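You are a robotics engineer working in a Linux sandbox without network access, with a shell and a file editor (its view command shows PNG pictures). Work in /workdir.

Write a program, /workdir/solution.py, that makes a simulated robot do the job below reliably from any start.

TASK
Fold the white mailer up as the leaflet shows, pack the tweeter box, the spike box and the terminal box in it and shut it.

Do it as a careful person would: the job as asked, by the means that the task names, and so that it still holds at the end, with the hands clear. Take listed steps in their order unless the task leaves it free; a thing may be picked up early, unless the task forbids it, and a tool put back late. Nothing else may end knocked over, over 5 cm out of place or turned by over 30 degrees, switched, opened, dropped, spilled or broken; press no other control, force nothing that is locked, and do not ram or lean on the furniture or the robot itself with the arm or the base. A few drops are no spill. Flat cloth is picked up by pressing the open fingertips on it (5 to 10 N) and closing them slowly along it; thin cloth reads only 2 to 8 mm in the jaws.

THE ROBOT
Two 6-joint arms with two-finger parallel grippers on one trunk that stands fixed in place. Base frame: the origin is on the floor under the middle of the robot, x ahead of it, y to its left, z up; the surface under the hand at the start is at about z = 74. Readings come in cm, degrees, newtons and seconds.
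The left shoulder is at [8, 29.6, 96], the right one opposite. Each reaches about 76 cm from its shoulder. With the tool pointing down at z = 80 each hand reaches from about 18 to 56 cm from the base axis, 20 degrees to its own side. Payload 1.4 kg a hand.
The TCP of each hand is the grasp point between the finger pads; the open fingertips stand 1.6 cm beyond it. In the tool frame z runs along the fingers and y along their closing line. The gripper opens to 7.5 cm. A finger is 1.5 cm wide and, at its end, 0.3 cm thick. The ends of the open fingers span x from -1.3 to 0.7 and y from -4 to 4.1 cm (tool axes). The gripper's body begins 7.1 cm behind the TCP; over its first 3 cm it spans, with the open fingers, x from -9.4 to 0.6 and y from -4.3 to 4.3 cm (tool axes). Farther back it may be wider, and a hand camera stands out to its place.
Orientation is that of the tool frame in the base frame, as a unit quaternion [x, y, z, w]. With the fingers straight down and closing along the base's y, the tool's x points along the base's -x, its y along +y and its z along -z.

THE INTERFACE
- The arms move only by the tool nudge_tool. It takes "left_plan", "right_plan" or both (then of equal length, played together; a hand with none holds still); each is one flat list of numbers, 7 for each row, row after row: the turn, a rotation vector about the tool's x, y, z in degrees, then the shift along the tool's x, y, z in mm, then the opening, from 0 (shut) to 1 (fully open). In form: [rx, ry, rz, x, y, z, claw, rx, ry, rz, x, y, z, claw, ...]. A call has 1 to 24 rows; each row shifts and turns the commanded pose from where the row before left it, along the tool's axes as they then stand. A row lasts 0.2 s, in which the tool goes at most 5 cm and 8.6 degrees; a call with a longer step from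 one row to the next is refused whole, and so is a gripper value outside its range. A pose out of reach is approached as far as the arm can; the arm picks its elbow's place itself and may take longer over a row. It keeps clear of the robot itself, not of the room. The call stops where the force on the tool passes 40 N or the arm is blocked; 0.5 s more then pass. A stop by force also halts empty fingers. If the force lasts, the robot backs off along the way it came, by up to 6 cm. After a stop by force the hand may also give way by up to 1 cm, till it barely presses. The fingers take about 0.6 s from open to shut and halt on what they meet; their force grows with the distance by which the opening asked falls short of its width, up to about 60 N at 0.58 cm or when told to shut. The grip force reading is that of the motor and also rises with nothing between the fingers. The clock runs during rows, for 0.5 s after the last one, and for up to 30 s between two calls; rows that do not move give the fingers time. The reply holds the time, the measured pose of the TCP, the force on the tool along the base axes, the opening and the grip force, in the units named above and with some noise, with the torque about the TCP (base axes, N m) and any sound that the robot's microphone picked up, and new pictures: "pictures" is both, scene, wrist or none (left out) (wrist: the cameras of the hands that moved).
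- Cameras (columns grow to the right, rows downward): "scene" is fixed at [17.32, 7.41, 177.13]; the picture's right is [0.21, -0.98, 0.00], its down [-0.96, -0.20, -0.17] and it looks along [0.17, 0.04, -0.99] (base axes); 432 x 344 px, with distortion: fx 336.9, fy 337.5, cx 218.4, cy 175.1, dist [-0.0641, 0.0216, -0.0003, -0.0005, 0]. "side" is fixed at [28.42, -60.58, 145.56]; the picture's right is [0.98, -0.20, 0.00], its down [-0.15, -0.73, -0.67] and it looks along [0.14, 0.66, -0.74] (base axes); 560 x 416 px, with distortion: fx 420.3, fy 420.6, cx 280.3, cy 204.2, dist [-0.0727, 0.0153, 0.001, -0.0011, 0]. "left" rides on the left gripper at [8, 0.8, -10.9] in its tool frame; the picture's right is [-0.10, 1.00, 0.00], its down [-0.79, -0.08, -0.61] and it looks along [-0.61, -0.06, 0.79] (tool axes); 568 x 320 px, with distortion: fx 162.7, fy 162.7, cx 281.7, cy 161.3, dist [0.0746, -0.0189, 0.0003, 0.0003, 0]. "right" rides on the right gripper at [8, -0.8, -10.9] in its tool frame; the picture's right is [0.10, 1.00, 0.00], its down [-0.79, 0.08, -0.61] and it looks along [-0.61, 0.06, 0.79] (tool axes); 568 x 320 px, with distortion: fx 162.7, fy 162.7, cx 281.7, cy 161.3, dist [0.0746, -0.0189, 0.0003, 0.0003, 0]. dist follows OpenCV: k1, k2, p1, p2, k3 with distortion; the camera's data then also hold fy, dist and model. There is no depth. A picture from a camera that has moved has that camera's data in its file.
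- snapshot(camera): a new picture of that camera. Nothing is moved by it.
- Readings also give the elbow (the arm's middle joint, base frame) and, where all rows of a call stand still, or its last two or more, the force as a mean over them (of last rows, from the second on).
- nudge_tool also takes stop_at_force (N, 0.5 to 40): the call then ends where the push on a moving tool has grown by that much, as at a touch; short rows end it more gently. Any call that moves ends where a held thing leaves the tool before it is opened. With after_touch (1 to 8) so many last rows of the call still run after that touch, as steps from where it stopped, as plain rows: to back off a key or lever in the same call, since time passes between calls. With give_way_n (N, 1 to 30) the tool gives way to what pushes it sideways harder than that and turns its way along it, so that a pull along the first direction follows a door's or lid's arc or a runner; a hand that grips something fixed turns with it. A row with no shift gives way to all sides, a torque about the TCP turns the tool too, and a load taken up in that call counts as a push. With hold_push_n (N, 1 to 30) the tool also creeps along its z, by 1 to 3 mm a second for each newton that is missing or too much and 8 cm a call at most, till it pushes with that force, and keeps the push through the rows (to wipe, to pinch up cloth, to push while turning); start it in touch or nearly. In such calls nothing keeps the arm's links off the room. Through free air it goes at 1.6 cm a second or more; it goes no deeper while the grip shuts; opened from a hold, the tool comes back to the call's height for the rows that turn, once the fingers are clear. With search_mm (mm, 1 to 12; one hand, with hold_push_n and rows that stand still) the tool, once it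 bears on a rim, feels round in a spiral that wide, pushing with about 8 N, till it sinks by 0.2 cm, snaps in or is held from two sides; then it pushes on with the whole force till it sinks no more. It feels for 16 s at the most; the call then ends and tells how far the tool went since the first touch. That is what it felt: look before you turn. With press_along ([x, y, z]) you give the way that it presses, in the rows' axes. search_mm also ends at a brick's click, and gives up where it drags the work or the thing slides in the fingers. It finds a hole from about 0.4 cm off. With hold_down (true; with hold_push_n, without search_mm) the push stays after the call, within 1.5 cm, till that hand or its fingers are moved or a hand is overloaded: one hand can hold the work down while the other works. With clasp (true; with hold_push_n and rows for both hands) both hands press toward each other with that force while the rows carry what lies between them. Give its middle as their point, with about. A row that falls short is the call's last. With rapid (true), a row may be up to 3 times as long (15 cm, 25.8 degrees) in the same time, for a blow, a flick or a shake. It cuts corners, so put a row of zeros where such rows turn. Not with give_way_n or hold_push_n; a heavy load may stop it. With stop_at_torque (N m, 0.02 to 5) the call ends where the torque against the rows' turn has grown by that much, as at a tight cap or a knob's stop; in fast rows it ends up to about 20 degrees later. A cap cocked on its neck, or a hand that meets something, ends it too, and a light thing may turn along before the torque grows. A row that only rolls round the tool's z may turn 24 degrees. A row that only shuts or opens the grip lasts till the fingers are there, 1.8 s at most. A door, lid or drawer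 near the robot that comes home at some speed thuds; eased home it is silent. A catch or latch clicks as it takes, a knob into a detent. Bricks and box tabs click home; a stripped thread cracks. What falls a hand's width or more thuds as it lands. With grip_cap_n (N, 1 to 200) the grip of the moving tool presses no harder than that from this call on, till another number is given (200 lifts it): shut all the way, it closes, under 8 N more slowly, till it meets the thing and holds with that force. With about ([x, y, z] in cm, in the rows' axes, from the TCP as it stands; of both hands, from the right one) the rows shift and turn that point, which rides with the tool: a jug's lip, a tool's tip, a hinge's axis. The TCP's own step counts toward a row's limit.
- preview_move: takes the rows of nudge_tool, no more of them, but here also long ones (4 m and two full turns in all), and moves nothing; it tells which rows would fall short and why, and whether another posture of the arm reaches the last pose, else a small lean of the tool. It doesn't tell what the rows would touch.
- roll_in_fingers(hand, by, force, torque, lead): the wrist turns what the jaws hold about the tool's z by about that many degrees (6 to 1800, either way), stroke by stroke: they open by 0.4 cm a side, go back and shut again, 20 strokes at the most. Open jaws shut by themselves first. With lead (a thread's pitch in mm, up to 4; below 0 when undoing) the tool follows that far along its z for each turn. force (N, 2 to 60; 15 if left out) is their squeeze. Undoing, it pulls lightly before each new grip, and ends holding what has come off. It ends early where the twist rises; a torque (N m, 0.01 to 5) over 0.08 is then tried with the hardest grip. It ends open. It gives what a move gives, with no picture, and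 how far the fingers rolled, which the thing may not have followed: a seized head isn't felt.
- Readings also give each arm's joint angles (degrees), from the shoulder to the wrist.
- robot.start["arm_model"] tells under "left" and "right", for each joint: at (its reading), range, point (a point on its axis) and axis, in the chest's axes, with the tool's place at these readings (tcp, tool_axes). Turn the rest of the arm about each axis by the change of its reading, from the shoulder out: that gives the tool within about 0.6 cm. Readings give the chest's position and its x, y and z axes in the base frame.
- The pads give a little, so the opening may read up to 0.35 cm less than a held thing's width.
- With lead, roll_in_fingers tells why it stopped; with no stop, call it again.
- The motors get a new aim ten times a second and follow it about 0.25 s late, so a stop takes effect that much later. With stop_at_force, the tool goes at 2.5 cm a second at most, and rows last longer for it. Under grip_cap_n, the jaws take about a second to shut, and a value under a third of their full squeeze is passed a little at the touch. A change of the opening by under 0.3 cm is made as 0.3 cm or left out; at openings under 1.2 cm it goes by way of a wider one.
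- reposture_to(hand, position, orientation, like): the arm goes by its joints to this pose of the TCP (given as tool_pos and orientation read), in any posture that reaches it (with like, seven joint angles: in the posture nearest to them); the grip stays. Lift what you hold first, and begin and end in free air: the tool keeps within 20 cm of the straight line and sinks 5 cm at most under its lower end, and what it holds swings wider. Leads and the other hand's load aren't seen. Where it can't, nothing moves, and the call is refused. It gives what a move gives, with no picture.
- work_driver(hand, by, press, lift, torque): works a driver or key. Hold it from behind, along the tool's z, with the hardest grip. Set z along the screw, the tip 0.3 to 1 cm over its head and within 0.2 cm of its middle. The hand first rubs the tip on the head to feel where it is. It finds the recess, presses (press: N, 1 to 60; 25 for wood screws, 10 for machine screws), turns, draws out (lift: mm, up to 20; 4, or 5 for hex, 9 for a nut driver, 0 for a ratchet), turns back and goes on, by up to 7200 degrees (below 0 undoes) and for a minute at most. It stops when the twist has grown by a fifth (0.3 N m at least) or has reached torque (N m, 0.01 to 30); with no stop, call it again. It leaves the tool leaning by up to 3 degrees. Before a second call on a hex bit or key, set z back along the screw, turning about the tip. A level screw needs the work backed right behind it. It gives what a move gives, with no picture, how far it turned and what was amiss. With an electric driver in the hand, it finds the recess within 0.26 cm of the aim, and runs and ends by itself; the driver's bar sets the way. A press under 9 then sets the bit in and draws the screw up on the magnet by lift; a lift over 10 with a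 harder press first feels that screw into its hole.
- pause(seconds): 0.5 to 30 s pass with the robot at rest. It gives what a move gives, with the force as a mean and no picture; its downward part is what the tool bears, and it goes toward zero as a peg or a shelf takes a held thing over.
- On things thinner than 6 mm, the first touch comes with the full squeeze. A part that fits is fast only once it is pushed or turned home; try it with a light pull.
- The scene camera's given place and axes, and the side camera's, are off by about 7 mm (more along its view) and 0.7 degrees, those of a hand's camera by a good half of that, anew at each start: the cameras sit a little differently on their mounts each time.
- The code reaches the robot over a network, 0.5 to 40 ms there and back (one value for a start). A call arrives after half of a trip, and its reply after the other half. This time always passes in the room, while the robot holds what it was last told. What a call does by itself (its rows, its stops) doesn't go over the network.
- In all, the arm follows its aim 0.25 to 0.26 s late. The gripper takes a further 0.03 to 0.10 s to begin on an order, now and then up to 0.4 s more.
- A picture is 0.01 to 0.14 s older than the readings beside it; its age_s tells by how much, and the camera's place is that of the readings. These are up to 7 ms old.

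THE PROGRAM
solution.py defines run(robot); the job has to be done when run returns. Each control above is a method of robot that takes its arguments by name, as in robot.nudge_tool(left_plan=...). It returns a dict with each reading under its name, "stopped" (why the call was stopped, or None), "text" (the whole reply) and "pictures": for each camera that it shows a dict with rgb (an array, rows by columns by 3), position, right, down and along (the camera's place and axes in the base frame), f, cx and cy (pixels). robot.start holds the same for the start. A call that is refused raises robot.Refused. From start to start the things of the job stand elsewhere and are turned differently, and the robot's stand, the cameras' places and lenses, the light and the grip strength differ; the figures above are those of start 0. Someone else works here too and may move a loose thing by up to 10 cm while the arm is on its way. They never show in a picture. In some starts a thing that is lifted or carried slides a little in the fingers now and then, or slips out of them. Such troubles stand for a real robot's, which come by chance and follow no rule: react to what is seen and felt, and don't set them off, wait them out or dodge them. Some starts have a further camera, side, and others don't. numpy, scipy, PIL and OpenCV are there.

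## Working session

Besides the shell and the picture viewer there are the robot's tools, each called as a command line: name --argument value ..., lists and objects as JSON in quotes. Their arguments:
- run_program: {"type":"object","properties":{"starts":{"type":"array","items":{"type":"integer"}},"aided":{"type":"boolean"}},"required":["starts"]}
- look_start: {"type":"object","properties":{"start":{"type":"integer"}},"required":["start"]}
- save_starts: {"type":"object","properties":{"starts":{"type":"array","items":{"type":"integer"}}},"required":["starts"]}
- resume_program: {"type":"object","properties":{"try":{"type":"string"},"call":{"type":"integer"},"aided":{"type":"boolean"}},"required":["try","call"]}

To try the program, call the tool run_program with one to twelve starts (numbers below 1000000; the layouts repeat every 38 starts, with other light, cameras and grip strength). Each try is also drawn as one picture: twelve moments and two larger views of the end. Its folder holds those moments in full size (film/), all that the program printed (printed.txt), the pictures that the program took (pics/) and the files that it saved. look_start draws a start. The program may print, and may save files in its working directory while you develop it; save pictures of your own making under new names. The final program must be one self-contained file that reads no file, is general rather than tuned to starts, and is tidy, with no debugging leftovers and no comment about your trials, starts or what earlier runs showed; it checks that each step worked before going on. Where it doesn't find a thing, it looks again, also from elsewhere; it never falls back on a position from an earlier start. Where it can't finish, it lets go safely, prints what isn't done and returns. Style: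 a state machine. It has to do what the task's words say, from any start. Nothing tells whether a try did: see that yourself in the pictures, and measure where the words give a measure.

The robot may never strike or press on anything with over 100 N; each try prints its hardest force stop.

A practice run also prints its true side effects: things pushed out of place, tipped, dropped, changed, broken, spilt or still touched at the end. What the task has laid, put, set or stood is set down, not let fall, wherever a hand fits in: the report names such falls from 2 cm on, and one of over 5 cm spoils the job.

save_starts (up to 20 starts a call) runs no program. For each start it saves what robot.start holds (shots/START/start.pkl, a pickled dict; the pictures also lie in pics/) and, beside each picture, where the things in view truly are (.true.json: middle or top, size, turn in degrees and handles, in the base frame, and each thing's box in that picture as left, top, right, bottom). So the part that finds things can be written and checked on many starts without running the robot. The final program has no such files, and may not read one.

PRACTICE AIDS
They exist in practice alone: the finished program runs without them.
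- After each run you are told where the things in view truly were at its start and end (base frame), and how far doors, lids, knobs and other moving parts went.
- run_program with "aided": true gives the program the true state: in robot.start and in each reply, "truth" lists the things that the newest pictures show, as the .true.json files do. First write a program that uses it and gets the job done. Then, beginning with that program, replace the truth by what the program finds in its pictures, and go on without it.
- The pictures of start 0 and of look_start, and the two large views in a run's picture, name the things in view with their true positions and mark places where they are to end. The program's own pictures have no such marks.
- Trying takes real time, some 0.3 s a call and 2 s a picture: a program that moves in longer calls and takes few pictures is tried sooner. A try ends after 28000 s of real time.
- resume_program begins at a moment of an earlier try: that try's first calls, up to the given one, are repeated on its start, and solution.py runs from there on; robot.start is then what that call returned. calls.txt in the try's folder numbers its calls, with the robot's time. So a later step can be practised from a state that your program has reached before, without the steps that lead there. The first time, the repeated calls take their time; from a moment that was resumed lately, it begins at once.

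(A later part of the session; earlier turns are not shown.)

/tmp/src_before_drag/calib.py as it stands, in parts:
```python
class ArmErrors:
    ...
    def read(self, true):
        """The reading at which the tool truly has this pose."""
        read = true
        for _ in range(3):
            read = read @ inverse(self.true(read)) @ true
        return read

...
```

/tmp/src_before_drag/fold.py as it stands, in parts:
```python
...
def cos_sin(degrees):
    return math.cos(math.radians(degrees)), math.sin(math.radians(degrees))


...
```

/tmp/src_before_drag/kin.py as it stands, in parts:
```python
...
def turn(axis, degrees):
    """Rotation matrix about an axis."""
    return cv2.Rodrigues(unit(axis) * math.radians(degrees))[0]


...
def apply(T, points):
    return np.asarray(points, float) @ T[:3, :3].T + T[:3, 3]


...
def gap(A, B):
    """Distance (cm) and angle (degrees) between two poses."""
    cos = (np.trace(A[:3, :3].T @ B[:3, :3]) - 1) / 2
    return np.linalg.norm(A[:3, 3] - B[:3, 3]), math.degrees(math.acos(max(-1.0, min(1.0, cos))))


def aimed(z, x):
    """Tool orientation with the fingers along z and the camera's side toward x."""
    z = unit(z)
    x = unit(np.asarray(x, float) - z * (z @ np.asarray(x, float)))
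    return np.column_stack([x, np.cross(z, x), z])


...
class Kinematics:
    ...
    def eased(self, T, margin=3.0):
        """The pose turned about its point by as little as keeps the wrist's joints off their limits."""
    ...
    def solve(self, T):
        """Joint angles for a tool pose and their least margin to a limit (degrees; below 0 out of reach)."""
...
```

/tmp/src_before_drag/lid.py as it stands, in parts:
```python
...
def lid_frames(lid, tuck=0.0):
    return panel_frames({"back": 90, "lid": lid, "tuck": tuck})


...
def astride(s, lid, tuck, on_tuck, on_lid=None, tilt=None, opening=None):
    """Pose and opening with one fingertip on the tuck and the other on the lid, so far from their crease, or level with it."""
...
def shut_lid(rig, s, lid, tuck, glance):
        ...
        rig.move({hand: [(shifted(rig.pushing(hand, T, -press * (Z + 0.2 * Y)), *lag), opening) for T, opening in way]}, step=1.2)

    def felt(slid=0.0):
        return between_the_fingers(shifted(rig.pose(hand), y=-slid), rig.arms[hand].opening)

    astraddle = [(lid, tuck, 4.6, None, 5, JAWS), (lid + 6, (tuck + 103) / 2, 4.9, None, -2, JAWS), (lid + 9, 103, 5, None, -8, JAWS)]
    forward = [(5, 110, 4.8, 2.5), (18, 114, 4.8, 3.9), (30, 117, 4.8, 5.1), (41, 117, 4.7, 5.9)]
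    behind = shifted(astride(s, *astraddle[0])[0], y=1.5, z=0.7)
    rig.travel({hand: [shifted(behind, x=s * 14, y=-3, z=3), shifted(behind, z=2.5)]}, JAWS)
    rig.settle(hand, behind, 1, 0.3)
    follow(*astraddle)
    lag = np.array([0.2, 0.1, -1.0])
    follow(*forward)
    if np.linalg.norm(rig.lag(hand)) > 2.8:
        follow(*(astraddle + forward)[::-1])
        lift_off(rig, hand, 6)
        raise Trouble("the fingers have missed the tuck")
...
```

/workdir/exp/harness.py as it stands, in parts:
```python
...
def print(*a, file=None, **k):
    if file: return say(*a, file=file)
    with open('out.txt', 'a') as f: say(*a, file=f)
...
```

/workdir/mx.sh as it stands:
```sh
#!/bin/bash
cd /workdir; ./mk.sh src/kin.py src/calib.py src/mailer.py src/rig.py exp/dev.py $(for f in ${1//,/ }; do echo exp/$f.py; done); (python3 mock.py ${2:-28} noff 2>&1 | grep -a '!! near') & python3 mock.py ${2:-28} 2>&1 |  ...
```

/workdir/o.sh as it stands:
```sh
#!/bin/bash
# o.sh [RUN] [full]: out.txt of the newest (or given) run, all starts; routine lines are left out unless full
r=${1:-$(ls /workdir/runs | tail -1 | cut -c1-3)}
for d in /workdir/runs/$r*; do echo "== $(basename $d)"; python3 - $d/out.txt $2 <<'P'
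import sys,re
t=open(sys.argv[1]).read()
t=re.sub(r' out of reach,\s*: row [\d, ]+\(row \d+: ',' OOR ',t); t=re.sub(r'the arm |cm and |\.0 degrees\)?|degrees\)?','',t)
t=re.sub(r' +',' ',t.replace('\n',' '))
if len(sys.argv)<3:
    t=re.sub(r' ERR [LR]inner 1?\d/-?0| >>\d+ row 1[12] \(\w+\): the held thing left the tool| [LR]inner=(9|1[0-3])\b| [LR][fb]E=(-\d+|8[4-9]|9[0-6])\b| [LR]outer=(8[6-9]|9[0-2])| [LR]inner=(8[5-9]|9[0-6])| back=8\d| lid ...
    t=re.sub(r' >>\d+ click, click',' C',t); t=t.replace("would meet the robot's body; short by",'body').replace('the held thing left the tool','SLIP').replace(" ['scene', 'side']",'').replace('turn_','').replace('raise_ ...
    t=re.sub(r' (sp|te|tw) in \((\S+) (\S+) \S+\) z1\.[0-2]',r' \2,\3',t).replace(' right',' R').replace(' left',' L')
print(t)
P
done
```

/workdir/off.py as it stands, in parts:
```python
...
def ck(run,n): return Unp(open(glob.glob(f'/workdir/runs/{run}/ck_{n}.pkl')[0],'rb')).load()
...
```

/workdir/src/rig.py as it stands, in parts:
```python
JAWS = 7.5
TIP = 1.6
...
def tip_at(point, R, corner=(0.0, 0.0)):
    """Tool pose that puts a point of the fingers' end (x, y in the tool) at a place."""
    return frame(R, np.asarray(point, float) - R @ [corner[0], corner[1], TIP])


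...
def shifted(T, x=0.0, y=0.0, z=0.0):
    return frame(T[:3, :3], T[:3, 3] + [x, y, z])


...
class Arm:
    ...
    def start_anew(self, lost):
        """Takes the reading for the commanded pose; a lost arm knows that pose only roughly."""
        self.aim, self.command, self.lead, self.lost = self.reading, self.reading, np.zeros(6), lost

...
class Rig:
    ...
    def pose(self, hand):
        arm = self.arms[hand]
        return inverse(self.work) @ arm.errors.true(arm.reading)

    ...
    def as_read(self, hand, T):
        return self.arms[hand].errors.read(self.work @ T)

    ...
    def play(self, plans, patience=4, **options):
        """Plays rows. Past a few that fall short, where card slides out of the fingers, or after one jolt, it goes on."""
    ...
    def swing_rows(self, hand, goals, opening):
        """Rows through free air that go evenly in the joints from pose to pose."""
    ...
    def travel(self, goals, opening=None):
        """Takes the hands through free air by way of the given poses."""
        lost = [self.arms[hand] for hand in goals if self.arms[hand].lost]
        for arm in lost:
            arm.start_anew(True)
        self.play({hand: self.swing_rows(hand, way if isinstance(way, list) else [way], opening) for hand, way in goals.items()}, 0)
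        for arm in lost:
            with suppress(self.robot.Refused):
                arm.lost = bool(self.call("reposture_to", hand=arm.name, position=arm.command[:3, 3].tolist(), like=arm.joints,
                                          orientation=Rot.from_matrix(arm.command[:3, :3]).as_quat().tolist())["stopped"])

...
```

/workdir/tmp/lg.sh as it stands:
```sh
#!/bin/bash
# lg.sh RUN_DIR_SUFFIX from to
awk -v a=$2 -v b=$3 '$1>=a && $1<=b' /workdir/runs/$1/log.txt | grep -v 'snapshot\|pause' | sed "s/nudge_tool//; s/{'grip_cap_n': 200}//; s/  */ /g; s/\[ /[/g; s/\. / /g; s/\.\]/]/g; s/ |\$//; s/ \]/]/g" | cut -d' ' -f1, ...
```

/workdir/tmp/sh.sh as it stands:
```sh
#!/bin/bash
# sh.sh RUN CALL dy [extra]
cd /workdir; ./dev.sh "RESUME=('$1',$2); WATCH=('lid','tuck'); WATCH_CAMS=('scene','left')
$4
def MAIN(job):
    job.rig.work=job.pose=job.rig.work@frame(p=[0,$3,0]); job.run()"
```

```bash
cd /workdir; ./o.sh
```

```text
== 129_start39
#0 survey table 26.5 -49.5 59.5 (40.0 -3.0 0) (35.7 -1.5 -85) ['scene'] #72 park spike R (55.0 -34.0 -5) #97 blank moved to (40.3 -2.5 3) #117 rfront front=17 #136 rback lid=7 #155 sback >>165 the R forearm leant on something, up to 5 N #179 sfront #199 slide moved (-0.1 -0.9 0) #215 ears R #242 ears L #281 park terminal R (32.0 -44.0 -28) #306 roll R C #343 roll L C #382 pack spike -5.6,0.6 #408 pack terminal 5.5,0.2 #432 pack tweeter -0.1,0.3 #457 bend_tuck tuck=54 #475 wing L Lwing=96 #489 wing R Rwing=92 #503 shut G-0.0 111(111)/41,111 lid=91 tuck=85 DONE t=884 real 1667 
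== 129_start42
#0 survey table 14.5 -34.5 73.5 (36.0 -3.0 0) (29.9 17.4 -66) ['scene'] #78 park spike R (60.0 -29.0 1) park: the spike box has moved #114 park spike R (59.0 -29.0 1) #170 park terminal R (31.0 -31.0 -2) #194 blank moved to (36.4 -2.8 1) #212 rfront front=17 #231 rback lid=6 #250 sback #274 sfront #294 slide moved (-0.1 -0.5 0) #310 ears R #337 ears L #364 roll R C #402 roll L C #440 pack spike -5.6,0.6 #466 pack terminal 5.4,0.2 #491 pack tweeter -0.1,0.2 #516 bend_tuck tuck=52 #535 wing L Lwing=95 #549 wing R Rwing=93 #563 shut >>564 R OOR joint 4 at its end ; short by 2.6 1 >>565 R OOR joint 4 at its end ; short by 2.8 1 >>566 R OOR joint 4 at its end ; short by 1.9 1 shut: the fingers have missed the tuck lid=33 Lwing=91 moved (-0.0 0.7 2) GIVE UP the tuck has come down outside the front wall t=899 real 1653 
== 129_start43
#0 survey table 22.5 -39.5 67.5 (40.0 -3.0 0) (39.0 8.2 -121) ['scene'] #71 park spike R (59.0 -33.0 -3) #108 park terminal R (31.0 -35.0 -11) #131 blank moved to (40.4 -5.0 -7) #150 rfront front=18 #169 rback lid=10 #188 sback #212 sfront #231 slide moved (-0.5 0.2 0) #247 ears R #274 ears L #301 roll R C #339 roll L C #377 pack spike -5.7,0.5 #404 pack terminal 5.4,-0.2 #430 pack tweeter -0.2,0.4 #454 bend_tuck tuck=54 #472 wing L Lwing=94 #486 wing R Rwing=92 #500 shut >>501 R OOR joint 4 at its end ; short by 1.5 1 >>502 R OOR joint 4 at its end ; short by 1.8 1 G-0.0 71(72)/57,71 G0.3 67(75)/57,67 G0.0 66(67)/52,65 lid=55 tuck=42 Lwing=101 Rwing=87 GIVE UP the tuck has come down outside the front wall t=893 real 1640 
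== 129_start45
#0 survey table 15.5 -44.5 62.5 (36.0 -3.0 0) (30.4 5.9 -103) ['scene'] #77 park terminal R (55.0 -34.0 -5) #115 park tweeter L (40.0 46.0 25) >>124 row 4 (left): SLIP park: the tweeter box is not in the fingers #152 park tweeter L (40.0 46.0 25) #176 blank moved to (35.8 -1.6 -19) #194 blank moved to (36.1 -2.4 1) #211 rfront front=17 #231 rback lid=6 #251 sback #275 sfront >>278 L OOR body 0.6 1 >>279 L OOR body 0.6 1 #296 slide ERR RbE -30/-40 #311 ears R #338 ears L #365 roll R C #402 roll L C #439 pack spike -5.6,0.1 #466 pack terminal 5.3,0.5 #491 pack tweeter -0.3,0.2 #516 bend_tuck tuck=52 #536 wing L Lwing=94 #550 wing R Rwing=94 #564 shut G-0.0 110(110)/44,110 lid=91 tuck=85 DONE t=943 real 1779 
== 129_start47
#0 survey table 15.5 -40.5 68.5 (36.0 -3.0 0) (35.4 2.2 -40) #90 park spike R (31.0 -32.0 -5) #128 park terminal R (55.0 -34.0 -5) #166 park tweeter L (42.0 46.0 24) #190 blank moved to (36.6 -2.2 1) #209 rfront front=16 #229 rback lid=6 #249 sback #274 sfront #295 slide ERR RbE -30/-40 #311 ears R #339 ears L #367 roll R C #408 roll L >>430 row 3 (left): SLIP C #447 pack spike -5.6,0.5 #475 pack terminal 5.6,0.5 #500 pack tweeter >>511 row 5 (left): SLIP pack: stopped in row 5 (left hand): SLIP tw now (42.2 35.9 15) #522 pack tweeter -0.3,-0.1 #547 bend_tuck tuck=54 #566 wing L Lwing=94 #581 wing R Rwing=93 #596 shut >>597 R OOR joint 4 at its end ; short by 1.1 1 G-0.0 92(92)/50,93 G-0.1 106(103)/51,106 >>610 row 2 (right): SLIP G1.1 95(112)/49,95 lid=56 tuck=48 moved (-0.3 1.2 3) GIVE UP the tuck has come down outside the front wall t=941 real 1786 
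== 129_start54
#0 survey table 17.5 -49.5 58.5 (40.0 -3.0 0) (38.7 -10.4 19) #78 park spike R (53.0 -43.0 165) #116 park terminal R (31.0 -43.0 -27) #156 park tweeter L (42.0 46.0 24) #181 blank moved to (40.2 -2.3 2) #200 rfront front=16 #220 rback lid=10 #240 sback #265 sfront #286 slide moved (0.3 -0.6 1) #303 ears R #331 ears L #359 roll R C #395 roll L C #433 pack spike -5.6,0.6 #462 pack terminal 5.5,0.3 #487 pack tweeter >>498 row 4 (left): SLIP pack: the tweeter box is not in the fingers #510 pack tweeter -0.2,0.3 #536 bend_tuck tuck=56 #555 wing L Lwing=91 #570 wing R Rwing=93 #585 shut G-0.0 110(112)/44,110 lid=91 tuck=86 DONE t=936 real 1800 
== 129_start65
#0 survey table 17.5 -44.5 64.5 (40.0 -3.0 0) (30.1 6.7 -98) #79 park terminal R (55.0 -34.0 -5) #119 park tweeter L (43.0 46.0 23) #143 blank >>149 row 1 (left): was blocked (hand on something outside) moved to (38.6 -4.8 -10) #164 blank moved to (40.4 -2.2 1) #182 rfront front=17 #202 rback lid=8 #222 sback #247 sfront #268 slide #284 ears R #312 ears L back=90 #340 roll R C Rinner=0 ERR Rinner 0/90 #380 roll L C #418 pack spike -5.6,0.4 #446 pack terminal 5.5,0.2 #471 pack tweeter -0.2,0.5 #496 bend_tuck tuck=54 #515 wing L Lwing=94 #530 wing R Rwing=98 #545 shut G0.0 105(108)/44,106 G0.0 115(116)/42,115 lid=91 tuck=89 DONE t=930 real 1816 
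== 129_start70
#0 survey table 17.5 -49.5 58.5 (40.0 -3.0 0) (39.5 0.9 -133) ['scene'] #72 park spike R (55.0 -34.0 -5) #112 park tweeter L (55.0 36.0 7) #137 blank moved to (35.6 -0.7 -23) #157 blank moved to (40.7 -1.9 2) #175 rfront front=18 #194 rback lid=10 #213 sback #237 sfront #256 slide moved (-0.1 -0.6 0) #271 ears R #298 ears L #325 roll R C #362 roll L C #400 pack spike -5.5,0.4 #426 pack terminal 5.5,0.4 #451 pack tweeter -0.3,0.1 #475 bend_tuck tuck=54 #496 wing L Lwing=91 #510 wing R Rwing=96 #525 shut G0.2 98(103)/49,99 G0.5 110(117)/50,112 lid=91 tuck=84 DONE t=938 real 1782 
== 129_start72
#0 survey table 32.5 -54.5 53.5 (42.0 -3.0 0) (44.7 -4.2 -113) ['scene'] #73 park terminal R (43.0 -45.0 -22) #112 park tweeter L (56.0 35.0 6) #136 blank moved to (39.5 -2.9 -12) #155 blank moved to (42.1 -2.4 0) #172 rfront front=19 #191 rback lid=9 #211 sback #235 sfront #256 slide #271 ears R #298 ears L #325 roll R C #361 roll L >>384 row 3 (left): SLIP C #402 pack spike -5.7,0.2 #429 pack terminal 5.6,-0.3 #454 pack tweeter -0.3,0.3 #478 bend_tuck tuck=52 #496 wing L Lwing=93 #510 wing R Rwing=93 #525 shut >>526 R OOR joint 4 at its end ; short by 3.9 2 >>527 R OOR joint 4 at its end ; short by 1.0 1 shut: the fingers have missed the tuck lid=26 GIVE UP the tuck has come down outside the front wall t=908 real 1653 
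== 129_start73
#0 survey table 14.5 -49.5 58.5 (36.0 -3.0 0) (29.1 2.1 -99) ['scene'] #122 park tweeter L (42.0 46.0 24) #192 blank moved to (35.4 -2.0 -17) #257 blank moved to (36.0 -2.5 -1) #322 rfront front=17 #388 rback lid=9 #454 sback #525 sfront #592 slide moved (-0.1 -0.5 0) #650 ears R #720 ears L #790 roll R C #868 roll L C #911 park spike R (34.0 -25.0 10) #935 pack spike -5.6,0.6 #962 pack terminal 5.6,0.2 #987 pack tweeter -0.3,0.5 #1011 bend_tuck tuck=53 #1029 wing L Lwing=95 #1043 wing R Rwing=90 #1057 shut >>1058 R OOR joint 4 at its end ; short by 2.0 1 >>1059 R OOR joint 4 at its end ; short by 1.1 3 shut: the fingers have missed the tuck lid=35 moved (0.2 -0.5 -1) GIVE UP the tuck has come down outside the front wall t=975 real 1898 
== 129_start74
#0 survey table 17.5 -49.5 58.5 (40.0 -3.0 0) (32.8 0.6 -125) #76 park spike R (31.0 -43.0 -27) #114 park tweeter L (43.0 46.0 23) #138 blank >>144 L OOR would meet the other arm; short by 0.9 1 >>145 L OOR would meet the other arm; short by 2.3 4 >>145 R OOR would meet the other arm; short by 0.4 0 >>146 L OOR would meet the other arm; short by 4.4 8 >>146 R OOR would meet the other arm; short by 1.2 0 >>147 R OOR would meet the other arm; short by 0.5 0 >>148 L OOR would meet the other arm; short by 1.1 0 moved to (39.5 -3.5 3) #161 rfront front=16 #181 rback lid=8 #201 sback >>211 the R forearm leant on something, up to 6 N #226 sfront #246 slide moved (-0.6 -0.2 0) #263 ears R ERR LbE -26/-38 #291 ears L #319 roll R C #357 roll L C #396 pack spike -5.6,0.4 #424 pack terminal 5.2,0.6 #450 pack tweeter -0.1,0.0 #475 bend_tuck tuck=54 #495 wing L Lwing=93 #510 wing R Rwing=94 #525 shut G-0.1 115(115)/39,115 lid=90 tuck=87 DONE t=888 real 1691 
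== 129_start75
#0 survey table 22.5 -44.5 63.5 (40.0 -3.0 0) (35.9 7.6 -60) #74 park spike R (55.0 -34.0 -5) #114 park terminal R (32.0 -40.0 -21) #140 blank moved to (41.0 -2.7 3) #159 rfront front=18 #179 rback lid=10 #201 sback #226 sfront #248 slide moved (0.1 -0.6 0) #264 ears R back=90 #292 ears L #320 roll R C #358 roll L C #397 pack spike -5.7,0.3 #426 pack terminal 5.7,0.1 #453 pack tweeter -0.2,0.4 #477 bend_tuck tuck=56 #496 wing L Lwing=95 #511 wing R tuck=51 Rwing=99 #527 shut G-0.1 110(108)/44,110 lid=91 tuck=85 DONE t=893 real 1642 
```

```bash
cd /workdir; for a in "129_start42 564 575" "129_start43 501 530" "129_start47 597 625" "129_start72 526 535" "129_start39 504 520"; do echo $a; tmp/lg.sh $a | sed 's/l \[-2[^|]*| //' | cut -c1-170; done; sed -n 60,176p src/kin.py
```

```text
129_start42 564 575
564 r [6.8 10.9 26.5] z [-19 12] aim [1.1 10.2 25.9] F [2 -3 -2] g 7.5 | 
565 r [3.6 11 25.9] z [-20 13] aim [1.1 10.2 25.9] F [-1 2 0] g 7.5 | 
566 r [2.9 10.5 26.1] z [-20 13] aim [1.1 10.2 25.9] F [-0 0 -1] g 7.5 | 
567 r [2.4 8.6 22.6] z [-17 9] aim [1.1 10.6 23.6] F [-2 4 3] g 7.5 | 
568 r [2.7 2 17.2] z [-18 -5] aim [1.2 4.9 17.4] F [-1 0 3] g 7.5 | 
569 r [2.9 -3.6 11.4] z [-13 -5] aim [1.4 -0.5 10.9] F [1 -0 1] g 5.9 | 
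570 r [2.8 6.6 20.9] z [-14 4] aim [1.4 8.9 21.7] F [2 -3 -1] g 7.5 | 
571 r [3.7 4.8 25.6] z [-17 8] aim [2.7 6.5 26.7] F [-2 2 2] g 7.5 | 
572 r [42.1 -5.7 105.5] z [15 22] aim [43.4 -4.6 105.9] F [1 0 1] g 7.5 | 
573 l [35.3 28.9 93.5] z [10 0] aim [35.3 29 93.4] F [-1 -0 0] g 0.0 | r [35.6 -28.8 93.7] z [11 1] aim [35.3 -29 93.4] F [1 1 1] g 0.0 | 
574 reposture_to {'hand': 'right', 'position': [35.98970091813041, -29.226845530271902, 95.34402217229241], 'like': [3.2, 4.3, 0.0, 105.0, 57.3, 91.9, -0.5], 'orientation
129_start43 501 530
501 r [4.5 11.7 26.1] z [-20 14] aim [1.2 10.5 25.9] F [1 -2 -1] g 7.5 | 
502 r [3.1 10.8 25.7] z [-20 13] aim [1.2 10.5 25.9] F [1 -1 -2] g 7.5 | 
503 r [1.8 9.1 22.6] z [-18 10] aim [1.1 10.6 23.5] F [-2 4 1] g 7.5 | 
504 r [1.9 3 18.2] z [-20 -1] aim [1.2 5 17.5] F [1 -1 3] g 7.5 | 
505 r [1.8 -3.1 11.8] z [-14 -4] aim [1.4 -0.5 10.9] F [-1 0 3] g 6.0 | 
510 r [1.6 -3.3 12.5] z [-13 -0] aim [0.7 -0.7 12] F [-0 1 1] g 4.4 | 
515 r [1.3 -3.4 13.3] z [-13 -1] aim [0.2 -0.7 12.7] F [2 -1 0] g 4.1 | 
520 r [1.2 -3.5 13] z [-13 -1] aim [0.1 -0.7 12.4] F [1 -1 1] g 4.1 | 
521 r [1 -4.5 11] z [-13 5] aim [0.3 -2.4 10.1] F [-1 2 1] g 4.1 | 
522 r [1.1 -5.3 8.6] z [-13 15] aim [1 -4.2 7.2] F [-1 3 1] g 4.7 | 
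523 r [1.2 -5.8 9.1] z [-13 -13] aim [0.6 -3.6 8] F [0 1 2] g 7.5 | 
524 r [0.9 -5.9 8.9] z [-13 -14] aim [0.6 -4.3 6.9] F [-2 2 8] g 7.5 | 
525 r [1.1 -6.2 8.6] z [-12 -14] aim [2.1 -6.5 3.8] F [0 -0 17] g 7.5 | 
527 r [1.8 -7.6 19.2] z [-11 -16] aim [1.1 -6.2 18.6] F [-1 -1 0] g 7.5 | 
528 r [29.3 -6.3 19.3] z [0 9] aim [29.5 -6.1 19.4] F [1 2 -1] g 0.0 | 
529 reposture_to {'hand': 'right', 'position': [35.661103583770206, -29.244473175601822, 95.15983488808611], 'like': [1.9, 4.7, 0.0, 105.9, 58.3, 90.2, 2.4], 'orientation
129_start47 597 625
597 r [1.6 11 26.1] z [-21 14] aim [1.3 10.6 25.9] F [1 -0 -0] g 7.5 | 
598 r [1.6 10 22.5] z [-19 12] aim [1.1 10.8 23.6] F [-2 4 2] g 7.5 | 
599 r [1.7 4 18.1] z [-21 0] aim [1.3 5.1 17.5] F [-1 1 4] g 7.5 | 
600 r [1.6 -2.1 12] z [-15 -3] aim [1.4 -0.5 10.9] F [-1 -2 4] g 6.0 | 
605 r [1.3 -2 11.9] z [-15 0] aim [0.8 -0.6 11.4] F [0 -0 2] g 5.1 | 
610 r [1.3 -2.1 12.4] z [-14 -0] aim [0.6 -0.6 12.2] F [1 -1 1] g 4.9 | 
611 r [1 -1.2 12.6] z [-15 1] aim [0.6 -0.6 12.2] F [1 -2 2] g 4.8 | 
616 r [1.1 -1.6 13.1] z [-15 1] aim [0.7 -0.8 12.7] F [2 -3 2] g 4.1 | 
617 r [1 -2.9 11.1] z [-15 6] aim [0.9 -2.4 10.4] F [1 -1 3] g 4.1 | 
618 r [1 -3.8 8.1] z [-15 16] aim [1.6 -4.2 7.5] F [-1 1 2] g 4.5 | 
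619 r [1.1 -3.9 9] z [-14 -11] aim [1.2 -3.6 8.3] F [1 -2 2] g 7.5 | 
620 r [0.9 -4.1 8.8] z [-14 -12] aim [1.2 -4.3 7.2] F [0 -0 9] g 7.5 | 
621 r [0.9 -4.2 8.5] z [-14 -12] aim [2.7 -6.5 4.1] F [-0 1 16] g 7.5 | 
623 r [1 -4 18.4] z [-14 -11] aim [0.9 -4.2 18.4] F [1 -3 -1] g 7.5 | 
624 r [28.8 -5.7 19.4] z [0 9] aim [28.8 -5.8 19.4] F [0 3 0] g 0.0 | 
625 reposture_to {'hand': 'right', 'position': [36.028014454477855, -28.985587764847583, 95.2918642793139], 'like': [2.6, 5.8, 0.0, 104.0, 58.7, 91.4, 3.1], 'orientation'
129_start72 526 535
526 r [6.5 12.5 27.6] z [-21 17] aim [1.3 10.4 25.9] F [1 -2 -1] g 7.5 | 
527 r [5.2 11 24.9] z [-19 13] aim [1.3 10.4 25.9] F [1 -1 -1] g 7.5 | 
528 r [3.4 8.8 22.5] z [-17 9] aim [2.7 10.6 23.5] F [-1 2 1] g 7.5 | 
529 r [2.2 2.5 18.3] z [-20 -1] aim [1.3 4.9 17.5] F [-1 0 2] g 7.5 | 
530 r [2.4 -3.4 12.6] z [-14 -3] aim [1.4 -0.5 10.9] F [0 0 2] g 6.0 | 
531 r [2.4 6.9 22] z [-16 6] aim [1.5 8.9 21.7] F [2 -3 -2] g 7.5 | 
532 r [3.3 5.3 28.3] z [-19 12] aim [2.5 6.9 27.9] F [-2 -0 -0] g 7.5 | 
533 r [43.8 -6.4 109.1] z [19 24] aim [45.2 -5.8 108.5] F [1 1 2] g 7.5 | 
534 l [35.4 29.3 93.3] z [10 -0] aim [35.3 29 93.4] F [-1 -0 1] g 0.0 | r [35.3 -28.9 93.5] z [11 1] aim [35.3 -29 93.4] F [2 -1 1] g 0.0 | 
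535 reposture_to {'hand': 'right', 'position': [35.93149141353772, -29.08228672905353, 95.31505933435146], 'like': [0.8, 3.9, 0.0, 105.9, 57.3, 87.9, 2.4], 'orientation':
129_start39 504 520
504 r [1.3 9.7 25.9] z [-22 15] aim [1.4 9.8 25.9] F [2 -4 -2] g 7.5 | 
505 r [1 10 23] z [-21 14] aim [1.1 9.9 23.4] F [-2 4 1] g 7.5 | 
506 r [1.3 4.8 18.6] z [-24 5] aim [1.3 4.5 17.6] F [-0 0 4] g 7.5 | 
507 r [1.1 -0.9 12.1] z [-16 -1] aim [1.4 -0.5 10.9] F [-1 -1 4] g 5.9 | 
512 r [1 -1.4 10.3] z [-16 8] aim [1.5 -1.8 8.8] F [1 0 3] g 5.7 | 
513 r [1.1 -2.2 8.5] z [-15 8] aim [2.2 -3.1 6.7] F [1 -2 7] g 6.4 | 
514 r [1.2 -2.6 8.5] z [-16 -9] aim [1.9 -3.6 7.6] F [-1 -2 3] g 7.5 | 
515 r [1 -2.8 8] z [-16 -9] aim [1.9 -4.3 6.4] F [0 -0 8] g 7.5 | 
516 r [1.1 -2.9 7.9] z [-15 -9] aim [3.5 -6.5 3.5] F [0 1 18] g 7.5 | 
518 r [1.2 -2.8 17.8] z [-15 -9] aim [1.1 -2.9 17.9] F [1 -0 -1] g 7.5 | 
519 r [28.8 -3.9 19.5] z [-0 10] aim [28.9 -3.9 19.4] F [-1 2 1] g 0.0 | 


def gap(A, B):
    """Distance (cm) and angle (degrees) between two poses."""
    cos = (np.trace(A[:3, :3].T @ B[:3, :3]) - 1) / 2
    return np.linalg.norm(A[:3, 3] - B[:3, 3]), math.degrees(math.acos(max(-1.0, min(1.0, cos))))


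def aimed(z, x):
    """Tool orientation with the fingers along z and the camera's side toward x."""
    z = unit(z)
    x = unit(np.asarray(x, float) - z * (z @ np.asarray(x, float)))
    return np.column_stack([x, np.cross(z, x), z])


def wrap(degrees):
    return (degrees + 180.0) % 360.0 - 180.0


class Kinematics:
    """Forward and inverse kinematics of one arm, from the model that the robot gives."""
    USED = [0, 1, 3, 4, 5, 6]
    HAND = 13
    STIFFNESS = np.array([75.0, 75.0, 75.0, 11.0, 11.0, 11.0])

    def __init__(self, model, chest):
        self.at = np.array(model["at"], float)[self.USED]
        self.range = np.array(model["range"], float)[self.USED]
        self.points = apply(chest, np.array(model["point"])[self.USED])
        self.axes = np.array([unit(a) for a in np.array(model["axis"])[self.USED] @ chest[:3, :3].T])
        tool = Rot.from_matrix(np.array(model["tool_axes"]).T).as_matrix()
        self.tool = chest @ frame(tool, model["tcp"])
        p, a = self.points, self.axes
        wrist = p[5] + a[5] * ((p[4] - p[5]) @ a[5])
        self.wrist_in_tool = apply(inverse(self.tool), wrist)
        out = np.cross(a[1], Z)
        self.heading = math.degrees(math.atan2(out[1], out[0]))
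        self.shoulder_out = (p[1] - p[0]) @ out
        self.lengths, self.slopes = [], []
        for v in (p[2] - p[1], p[3] - p[2], wrist - p[3]):
            self.lengths.append(math.hypot(v @ out, v[2]))
            self.slopes.append(math.degrees(math.atan2(v[2], v @ out)))
        self.swing_sign = 1.0 if a[4] @ out > 0 else -1.0

    def links(self, q):
        """The motion of each link away from the model's own posture."""
        T, out = np.eye(4), []
        for point, axis, change in zip(self.points, self.axes, q - self.at):
            T = T @ hinge(point, axis, change)
            out.append(T)
        return out

    def forward(self, q):
        return self.links(q)[-1] @ self.tool

    def loaded(self, T, force, point):
        """The command under which the soft joints let the tool rest at T while it pushes at a point with a force."""
        q = self.solve(T)[0]
        L = self.links(q)
        torque = [np.cross(link[:3, :3] @ axis, point - apply(link, at)) @ force / 100
                  for link, axis, at in zip(L, self.axes, self.points)]
        return self.forward(q + np.degrees(torque / self.STIFFNESS)) @ inverse(L[-1] @ self.tool) @ T

    def spheres(self, T):
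        """Centres and radii of spheres that roughly fill the hand (the first HAND of them) and the arm."""
        L, p = self.links(self.solve(T)[0]), self.points
        wrist, swing = apply(T, self.wrist_in_tool), apply(L[3], p[4])
        shoulder, elbow, pitch = apply(L[0], p[1]), apply(L[1], p[2]), apply(L[2], p[3])
        parts = [(apply(T, [[0, 0, 0.6], [-1.2, 0, -1.6], [4, 0, -11.8]]), 1.0),
                 (apply(T, [[-2.4, 0, -4], [8.3, 0, -11.3]]), 2.4),
                 (apply(T, [[x, y, -7.2] for x in (-7.2, -4.4, -1.6) for y in (-2.2, 2.2)]), 2.3),
                 (apply(T, [[-4.4, 0, -10.5], [-4.4, 0, -13.5]]), 3.0),
                 (np.linspace(wrist, wrist + 1.45 * (swing - wrist), 3), 4.3), (np.linspace(pitch, swing, 3), 4.5),
                 (np.linspace(elbow, pitch, 8), 3.3), (np.linspace(shoulder, elbow, 7), 4.7)]
        return np.vstack([c for c, _ in parts]), np.concatenate([[r] * len(c) for c, r in parts])

    def eased(self, T, margin=3.0):
        """The pose turned about its point by as little as keeps the wrist's joints off their limits."""
        place, x = T[:3, 3] + T[:3, 2], T[:3, 0]
        for _ in range(8):
            q = self.solve(T)[0]
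            held = np.r_[q[:3], np.clip(q, self.range[:, 0] + margin, self.range[:, 1] - margin)[3:]]
            if np.abs(held - q).max() < 0.3:
                break
            R = (self.forward(held) @ inverse(self.forward(q)) @ T)[:3, :3]
            R = aimed(R[:, 2], x) if held[5] == q[5] else R
            T, x = frame(R, place - R[:, 2]), R[:, 0]
        return T

    def solve(self, T):
        """Joint angles for a tool pose and their least margin to a limit (degrees; below 0 out of reach)."""
        wrist = apply(T, self.wrist_in_tool)
        d = wrist - self.points[0]
        heading = math.atan2(d[1], d[0])
        out = np.array([math.cos(heading), math.sin(heading), 0.0])
        side = np.array([-out[1], out[0], 0.0])
        z = T[:3, 2]
        slope = math.atan2(z[2], z @ out)
        if slope > math.pi / 2:
            slope -= 2 * math.pi
        a, b, c = self.lengths
        r = d @ out - self.shoulder_out - c * math.cos(slope)
        h = wrist[2] - self.points[1][2] - c * math.sin(slope)
        reach = math.hypot(r, h)
        spare = a + b - 0.8 - reach
        reach = min(max(reach, 3.0), a + b)
        base = math.atan2(h, r)
        upper = base + math.acos(min(1.0, (a * a + reach * reach - b * b) / (2 * a * reach)))
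        fore = base - math.acos(min(1.0, (b * b + reach * reach - a * a) / (2 * b * reach)))
        d1, d2, d3 = (s0 - math.degrees(s) for s0, s in zip(self.slopes, (upper, fore, slope)))
        q = self.at.copy()
        q[0] += wrap(math.degrees(heading) - self.heading) * self.axes[0][2]
        q[1:4] += d1, d2 - d1, d3 - d2
        q[4] = 90.0 + self.swing_sign * math.degrees(math.asin(max(-1.0, min(1.0, z @ side))))
        swing_axis = np.cross(out * math.cos(slope) + Z * math.sin(slope), side)
        q[5] = math.degrees(math.atan2(-swing_axis @ T[:3, 1], -swing_axis @ T[:3, 0])) * self.swing_sign
        return q, min((q - self.range[:, 0]).min(), (self.range[:, 1] - q).min(), 5 * spare)
```

View /workdir/runs/129_start72/film.png

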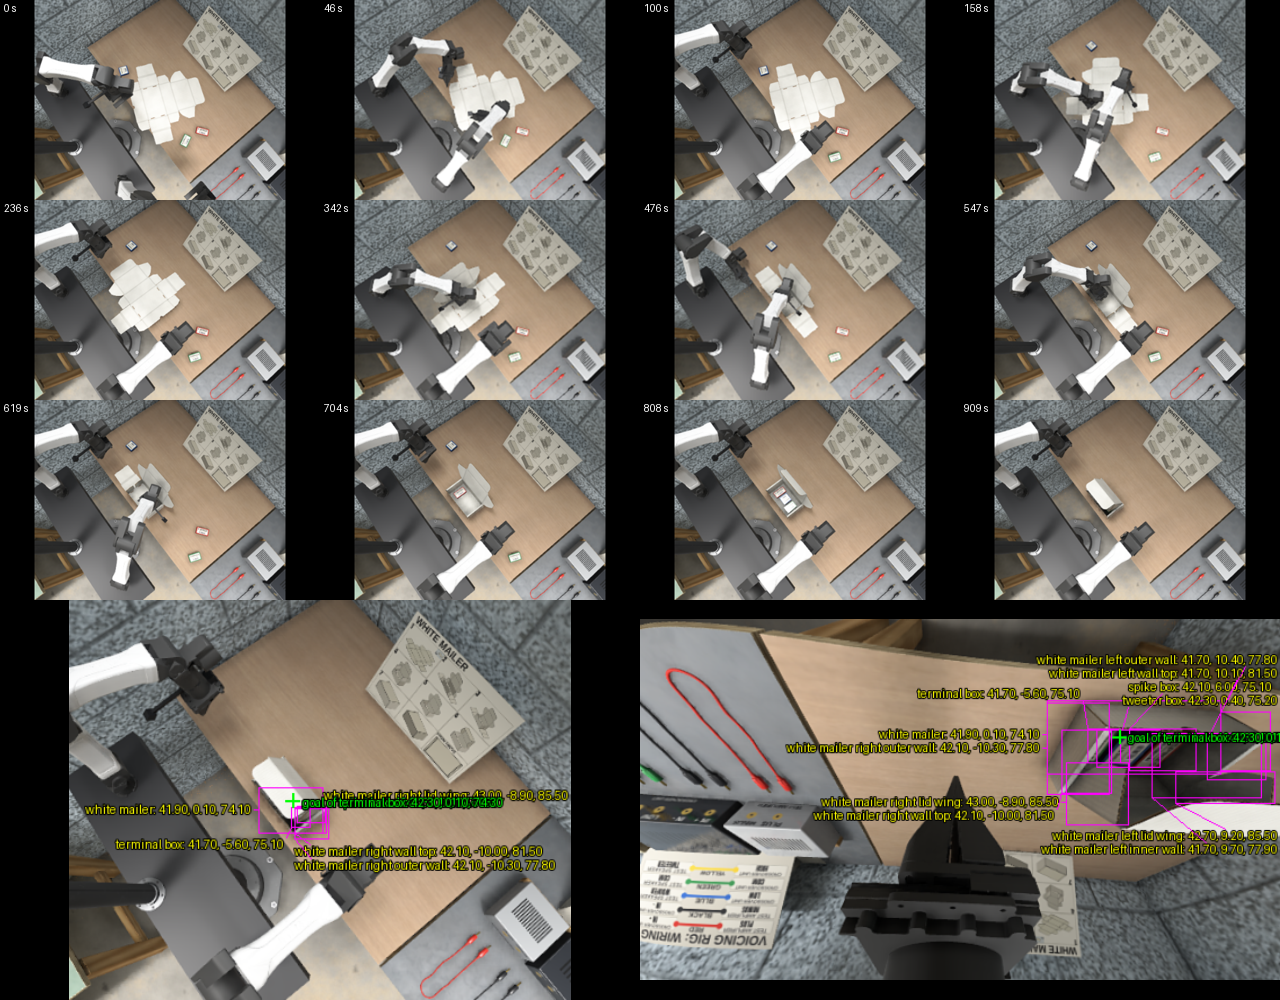

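```bash
cd /workdir; cat > tmp/m1.py <<'E'
exec(open('/workdir/off.py').read())
for run,n in (('129_start42',563),('129_start43',500),('129_start47',596),('129_start72',525),('129_start73',1057),('129_start39',503),('129_start70',525),('129_start54',585)):
    j=ck(run,n); rig=j.rig; A=rig.arms['right']; s=1; lid,tuck=j.folds['lid'],j.folds['tuck']
    astraddle = [(lid, tuck, 4.6, None, 5, JAWS), (lid + 6, (tuck + 103) / 2, 4.9, None, -2, JAWS), (lid + 9, 103, 5, None, -8, JAWS)]
    behind = shifted(astride(s, *astraddle[0])[0], y=1.5, z=0.7)
    W=[shifted(behind, x=s * 14, y=-3, z=3), shifted(behind, z=2.5),behind]+[astride(s,*k)[0] for k in astraddle]
    print(run,j.pose[:2,3],'%.0f %.0f'%(lid,tuck),[ '%.0f/%.0f'%(A.kin.solve(rig.as_read('right',T))[0][2],A.kin.solve(rig.as_read('right',T))[1]) for T in W], A.kin.solve(rig.as_read('right',W[1]))[0].round(0))
print(A.kin.range, A.kin.lengths)
print(W[1],W[2])
E
python3 tmp/m1.py
```

```text
129_start42 [39.6   1.05] -10 51 ['49/4', '14/-28', '14/-21', '14/-14', '14/-10', '14/-10'] [ 36.  57.  14.  93.  82. -56.]
129_start43 [40.4   0.35] -11 51 ['45/2', '14/-28', '14/-22', '14/-14', '14/-10', '14/-10'] [ 33.  58.  14.  94.  79. -56.]
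129_start47 [39.9 -0.3] -11 52 ['46/2', '14/-27', '14/-20', '14/-13', '14/-9', '14/-9'] [ 34.  57.  14.  94.  80. -56.]
129_start72 [41.2  -0.15] -10 50 ['38/-1', '14/-31', '14/-24', '14/-17', '14/-12', '14/-13'] [ 32.  58.  14.  94.  77. -57.]
129_start73 [39.5  0. ] -10 51 ['52/7', '14/-23', '14/-17', '14/-9', '14/-5', '14/-7'] [ 34.  56.  14.  92.  78. -57.]
129_start39 [39.15 -0.05] -8 52 ['50/0', '14/-24', '14/-17', '14/-10', '14/-11', '14/-12'] [ 32.  58.  14.  97.  80. -53.]
129_start70 [39.1  -0.05] -12 52 ['53/4', '14/-23', '14/-16', '14/-9', '14/-8', '14/-10'] [ 34.  57.  14.  95.  78. -56.]
129_start54 [39.4  -0.35] -10 53 ['48/-1', '14/-25', '14/-19', '14/-11', '14/-11', '14/-13'] [ 32.  58.  14.  98.  78. -55.]
[[-148.  173.]
 [ -88.  118.]
 [   2.  175.]
 [ -88.   88.]
 [   2.  178.]
 [-118.  118.]] [26.39812489299623, 25.2158634838772, 7.399726835661361]
[[ 0.97  0.   -0.26  1.62]
 [ 0.02 -1.    0.08 10.  ]
 [-0.26 -0.09 -0.96 27.35]
 [ 0.    0.    0.    1.  ]] [[ 0.97  0.   -0.26  1.62]
 [ 0.02 -1.    0.08 10.  ]
 [-0.26 -0.09 -0.96 24.85]
 [ 0.    0.    0.    1.  ]]
```

```bash
cd /workdir; cat > tmp/m1.py <<'E'
exec(open('/workdir/off.py').read())
def astride2(s, lid, tuck, on_tuck, on_lid=None, tilt=None, opening=None):
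    F = lid_frames(lid, tuck)
    front = apply(F["tuck"], [s * 1.5, 24.66 + on_tuck, 0])
    back = None if on_lid is None else apply(F["lid"], [s * 1.5, 24.66 - on_lid, 0])
    if tilt is not None:
        across = np.array([0, *cos_sin(tilt)]) * opening
        front, back = (front, front + across) if back is None else (back - across, back)
    line = back - front
    return tip_at((front + back) / 2, turn(line, s * LEAN) @ aimed(np.cross(line, X), s * X), (0.3, 0)), np.linalg.norm(line)
for run,n in (('129_start42',563),('129_start72',525),('129_start39',503)):
  j=ck(run,n); rig=j.rig; A=rig.arms['right']; s=1; lid,tuck=j.folds['lid'],j.folds['tuck']
  for LEAN in (15,25,32,40):
    astraddle = [(lid, tuck, 4.6, None, 5, JAWS), (lid + 6, (tuck + 103) / 2, 4.9, None, -2, JAWS), (lid + 9, 103, 5, None, -8, JAWS)]
    forward = [(5, 110, 4.8, 2.5), (18, 114, 4.8, 3.9), (30, 117, 4.8, 5.1), (41, 117, 4.7, 5.9),(55,115,4.1,5.9),(72,100,2.6,5.9),(73, 100, 4, 6, 2, 6.6),(90, 90, 4, 5.5, -12, JAWS)]
    behind = shifted(astride2(s, *astraddle[0])[0], y=1.5, z=0.7)
    W=[shifted(behind, x=s * 14, y=-3, z=3), shifted(behind, z=2.5),behind]+[astride2(s,*k)[0] for k in astraddle+forward]
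    R=[rig.as_read('right',T) for T in W]; E=[A.kin.eased(T) for T in R]
    print(run[-2:],LEAN,' '.join( '%.0f(%.0f)'%(A.kin.solve(T)[0][2],gap(T,r)[1]) for T,r in zip(E,R)))
for T in W: print(apply(T,[0,0,TIP]).round(1), np.degrees(np.arcsin(T[:2,2])).round(0))
E
python3 tmp/m1.py
```

```text
42 15 49(0) 14(9) 14(6) 24(5) 49(8) 53(10) 37(0) 54(0) 66(0) 77(0) 91(0) 96(0) 89(0) 76(0)
42 25 57(0) 14(4) 14(1) 28(0) 40(0) 40(0) 57(0) 69(0) 79(0) 88(0) 101(0) 106(0) 99(0) 87(0)
42 32 63(0) 14(0) 31(0) 46(0) 54(0) 54(0) 67(0) 78(0) 87(0) 95(0) 108(0) 112(0) 106(0) 95(0)
42 40 68(0) 38(0) 50(0) 59(0) 66(0) 66(0) 77(0) 87(0) 95(0) 103(0) 114(0) 119(0) 113(0) 103(0)
72 15 52(4) 14(10) 14(7) 19(6) 48(10) 52(11) 39(2) 51(0) 64(0) 75(0) 90(0) 95(0) 88(0) 73(0)
72 25 47(0) 14(5) 14(3) 30(2) 30(0) 29(0) 52(0) 65(0) 76(0) 85(0) 99(0) 104(0) 98(0) 84(0)
72 32 52(0) 14(2) 14(0) 37(0) 47(0) 46(0) 62(0) 73(0) 83(0) 92(0) 105(0) 110(0) 104(0) 91(0)
72 40 57(0) 14(0) 39(0) 52(0) 59(0) 59(0) 71(0) 81(0) 90(0) 99(0) 111(0) 116(0) 110(0) 98(0)
39 15 56(2) 37(12) 41(10) 52(10) 64(13) 66(14) 43(1) 55(0) 67(0) 78(0) 92(0) 97(0) 90(0) 76(0)
39 25 57(0) 42(8) 46(6) 36(0) 44(0) 43(0) 57(0) 69(0) 79(0) 88(0) 102(0) 106(0) 100(0) 87(0)
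39 32 62(0) 46(5) 36(0) 50(0) 56(0) 55(0) 66(0) 77(0) 86(0) 95(0) 108(0) 112(0) 106(0) 94(0)
39 40 66(0) 41(0) 51(0) 61(0) 66(0) 66(0) 75(0) 85(0) 93(0) 102(0) 114(0) 118(0) 112(0) 101(0)
[15.3  6.6 26.4] [-40.   4.]
[ 1.3  9.6 25.9] [-40.   4.]
[ 1.3  9.6 23.4] [-40.   4.]
[ 1.3  8.1 22.7] [-40.   4.]
[ 1.3  5.3 20.3] [-40.  -2.]
[ 1.3  4.5 17.5] [-40.  -6.]
[ 1.3  2.9 16.9] [-40.  -5.]
[ 1.3  1.2 15.2] [-40.  -5.]
[ 1.3  0.2 13.4] [-40.  -3.]
[ 1.3 -0.6 12. ] [-40.  -0.]
[ 1.3 -1.5 10.6] [-40.   6.]
[ 1.3 -2.4  9.1] [-40.   6.]
[ 1.3 -2.6  9.3] [-40.   2.]
[ 1.3 -3.7  8.6] [-40.  -9.]
```

```bash
cd /workdir; python3 - <<'E'
p='src/lid.py'; t=open(p).read()
t=t.replace("""    line = back - front
    return tip_at((front + back) / 2, turn(line, s * 15) @""","""    line, lean = back - front, np.interp(lid, [0, 41], [40, 15])
    return tip_at((front + back) / 2, turn(line, s * lean) @""")
t=t.replace("[shifted(behind, x=s * 14, y=-3, z=3), shifted(behind, z=2.5)]","[shifted(behind, x=s * 14, y=-3, z=2), shifted(behind, x=s * 3, z=1)]")
open(p,'w').write(t)
p='src/rig.py'; t=open(p).read()
old=t[t.index("        lost = [self.arms[hand] for hand in goals if self.arms[hand].lost]"):t.index("            with suppress(self.robot.Refused):")]
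new='''        arms = [self.arms[hand] for hand in goals]
        for arm in (arm for arm in arms if arm.lost):
            arm.start_anew(True)
        self.play({hand: self.swing_rows(hand, way if isinstance(way, list) else [way], opening) for hand, way in goals.items()}, 0)
        for arm in (arm for arm in arms if arm.lost):
'''
t=t.replace(old,new); open(p,'w').write(t)
E
tmp/sh.sh 129_start72 525 0
```

```text
(no output)
```

resume_program --try "129_start72" --call 525 --aided true

```text
start 72: the program ran to its end; ended at 924 s after 59 calls; force stops 0; side effects: none; picture: runs/130_start72/film.png
truly, at the start (base frame, cm): white mailer middle [45.3, -4.0, 74.1], turned -113.0 degrees; tweeter box middle [42.3, 24.1, 74.9], turned 70.0 degrees; white mailer inside top [45.6, -4.1, 74.3], turned -113.0 degrees; spike box middle [57.1, -36.5, 74.8], turned -53.0 degrees; terminal box middle [45.7, -34.5, 74.8], turned 25.0 degrees; white mailer front wall middle [36.5, -0.3, 74.1], turned to 0.0 degrees (shut 90.0, open 0.0); red lead middle [46.4, -68.0, 74.3]; white mailer left front ear middle [41.4, 11.3, 74.1], turned to -0.0 degrees (shut 90.0, open 0.0); white mailer right front ear middle [31.7, -12.1, 74.1], turned to -0.0 degrees (shut 90.0, open 0.0); white mailer left outer wall middle [50.6, 8.9, 74.1], turned to -0.0 degrees (shut 90.0, open 0.0); white mailer right outer wall middle [39.9, -16.9, 74.1], turned to -0.0 degrees (shut 90.0, open 0.0); white mailer left wall top middle [52.1, 12.6, 74.1], turned to 0.0 degrees (shut 90.0, open 0.0); white mailer right wall top middle [38.4, -20.6, 74.1], turned to 0.0 degrees (shut 90.0, open 0.0); red plug middle [58.8, -65.6, 74.7], turned -90.0 degrees; white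 mailer left inner wall middle [53.6, 16.2, 74.1], turned to 0.0 degrees (shut 90.0, open 0.0); white mailer back wall middle [54.1, -7.7, 74.1], turned to -0.0 degrees (shut 90.0, open 0.0)
truly, at the end (base frame, cm): white mailer middle [45.0, 0.7, 74.1], turned -84.0 degrees; tweeter box middle [45.3, 1.1, 75.2], turned -175.0 degrees; white mailer inside top [45.4, 0.7, 74.3], turned -84.0 degrees; spike box middle [44.6, 6.7, 75.1], turned 4.0 degrees; terminal box middle [45.2, -5.0, 75.1], turned 7.0 degrees; white mailer left wall top middle [44.0, 10.6, 81.5], turned to 84.9 degrees (shut 90.0, open 0.0); white mailer left lid wing middle [43.6, 9.7, 82.5], turned to 92.1 degrees (shut 90.0, open 0.0); white mailer right lid wing middle [45.4, -8.4, 82.5], turned to 93.5 degrees (shut 90.0, open 0.0); white mailer right wall top middle [46.0, -9.3, 81.5], turned to 80.4 degrees (shut 90.0, open 0.0); white mailer left front ear middle [40.8, 10.3, 77.6], turned to 89.5 degrees (shut 90.0, open 0.0); white mailer left outer wall middle [43.9, 11.0, 77.8], turned to 89.7 degrees (shut 90.0, open 0.0); white mailer right front ear middle [42.9, -9.6, 77.6], turned to 89.5 degrees (shut 90.0, open 0.0); white mailer left inner wall middle [44.0, 10.3, 77.9], turned to 94.6 degrees (shut 90.0, open 0.0); white mailer right outer wall middle [46.1, -9.6, 77.8], turned to 89.7 degrees (shut 90.0, open 0.0); white mailer left back ear middle [47.1, 11.0, 77.6], turned to 89.5 degrees (shut 90.0, open 0.0); white mailer right inner wall middle [46.0, -8.9, 78.0], turned to 98.9 degrees (shut 90.0, open 0.0)
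truly, parts that move: white mailer front wall turns from 90 (shut) to 0 (open) degrees: 0 at the start, 0 to 148 on the way, 91 at the end; white mailer left front ear turns from 90 (shut) to 0 (open) degrees: -0 at the start, -30.4 to 152.1 on the way, 89.5 at the end; white mailer right front ear turns from 90 (shut) to 0 (open) degrees: -0 at the start, -30.4 to 154.7 on the way, 89.5 at the end; white mailer left outer wall turns from 90 (shut) to 0 (open) degrees: -0 at the start, -9.2 to 90.4 on the way, 89.7 at the end; white mailer right outer wall turns from 90 (shut) to 0 (open) degrees: -0 at the start, -0 to 90.4 on the way, 89.7 at the end; white mailer left wall top turns from 90 (shut) to 0 (open) degrees: 0 at the start, -0.4 to 86.5 on the way, 84.9 at the end; white mailer right wall top turns from 90 (shut) to 0 (open) degrees: 0 at the start, -0.7 to 82.2 on the way, 80.4 at the end; white mailer left inner wall turns from 90 (shut) to 0 (open) degrees: 0 at the start, -0.1 to 131.7 on the way, 94.6 at the end
GIVE UP the tuck has come down outside the front wall
```

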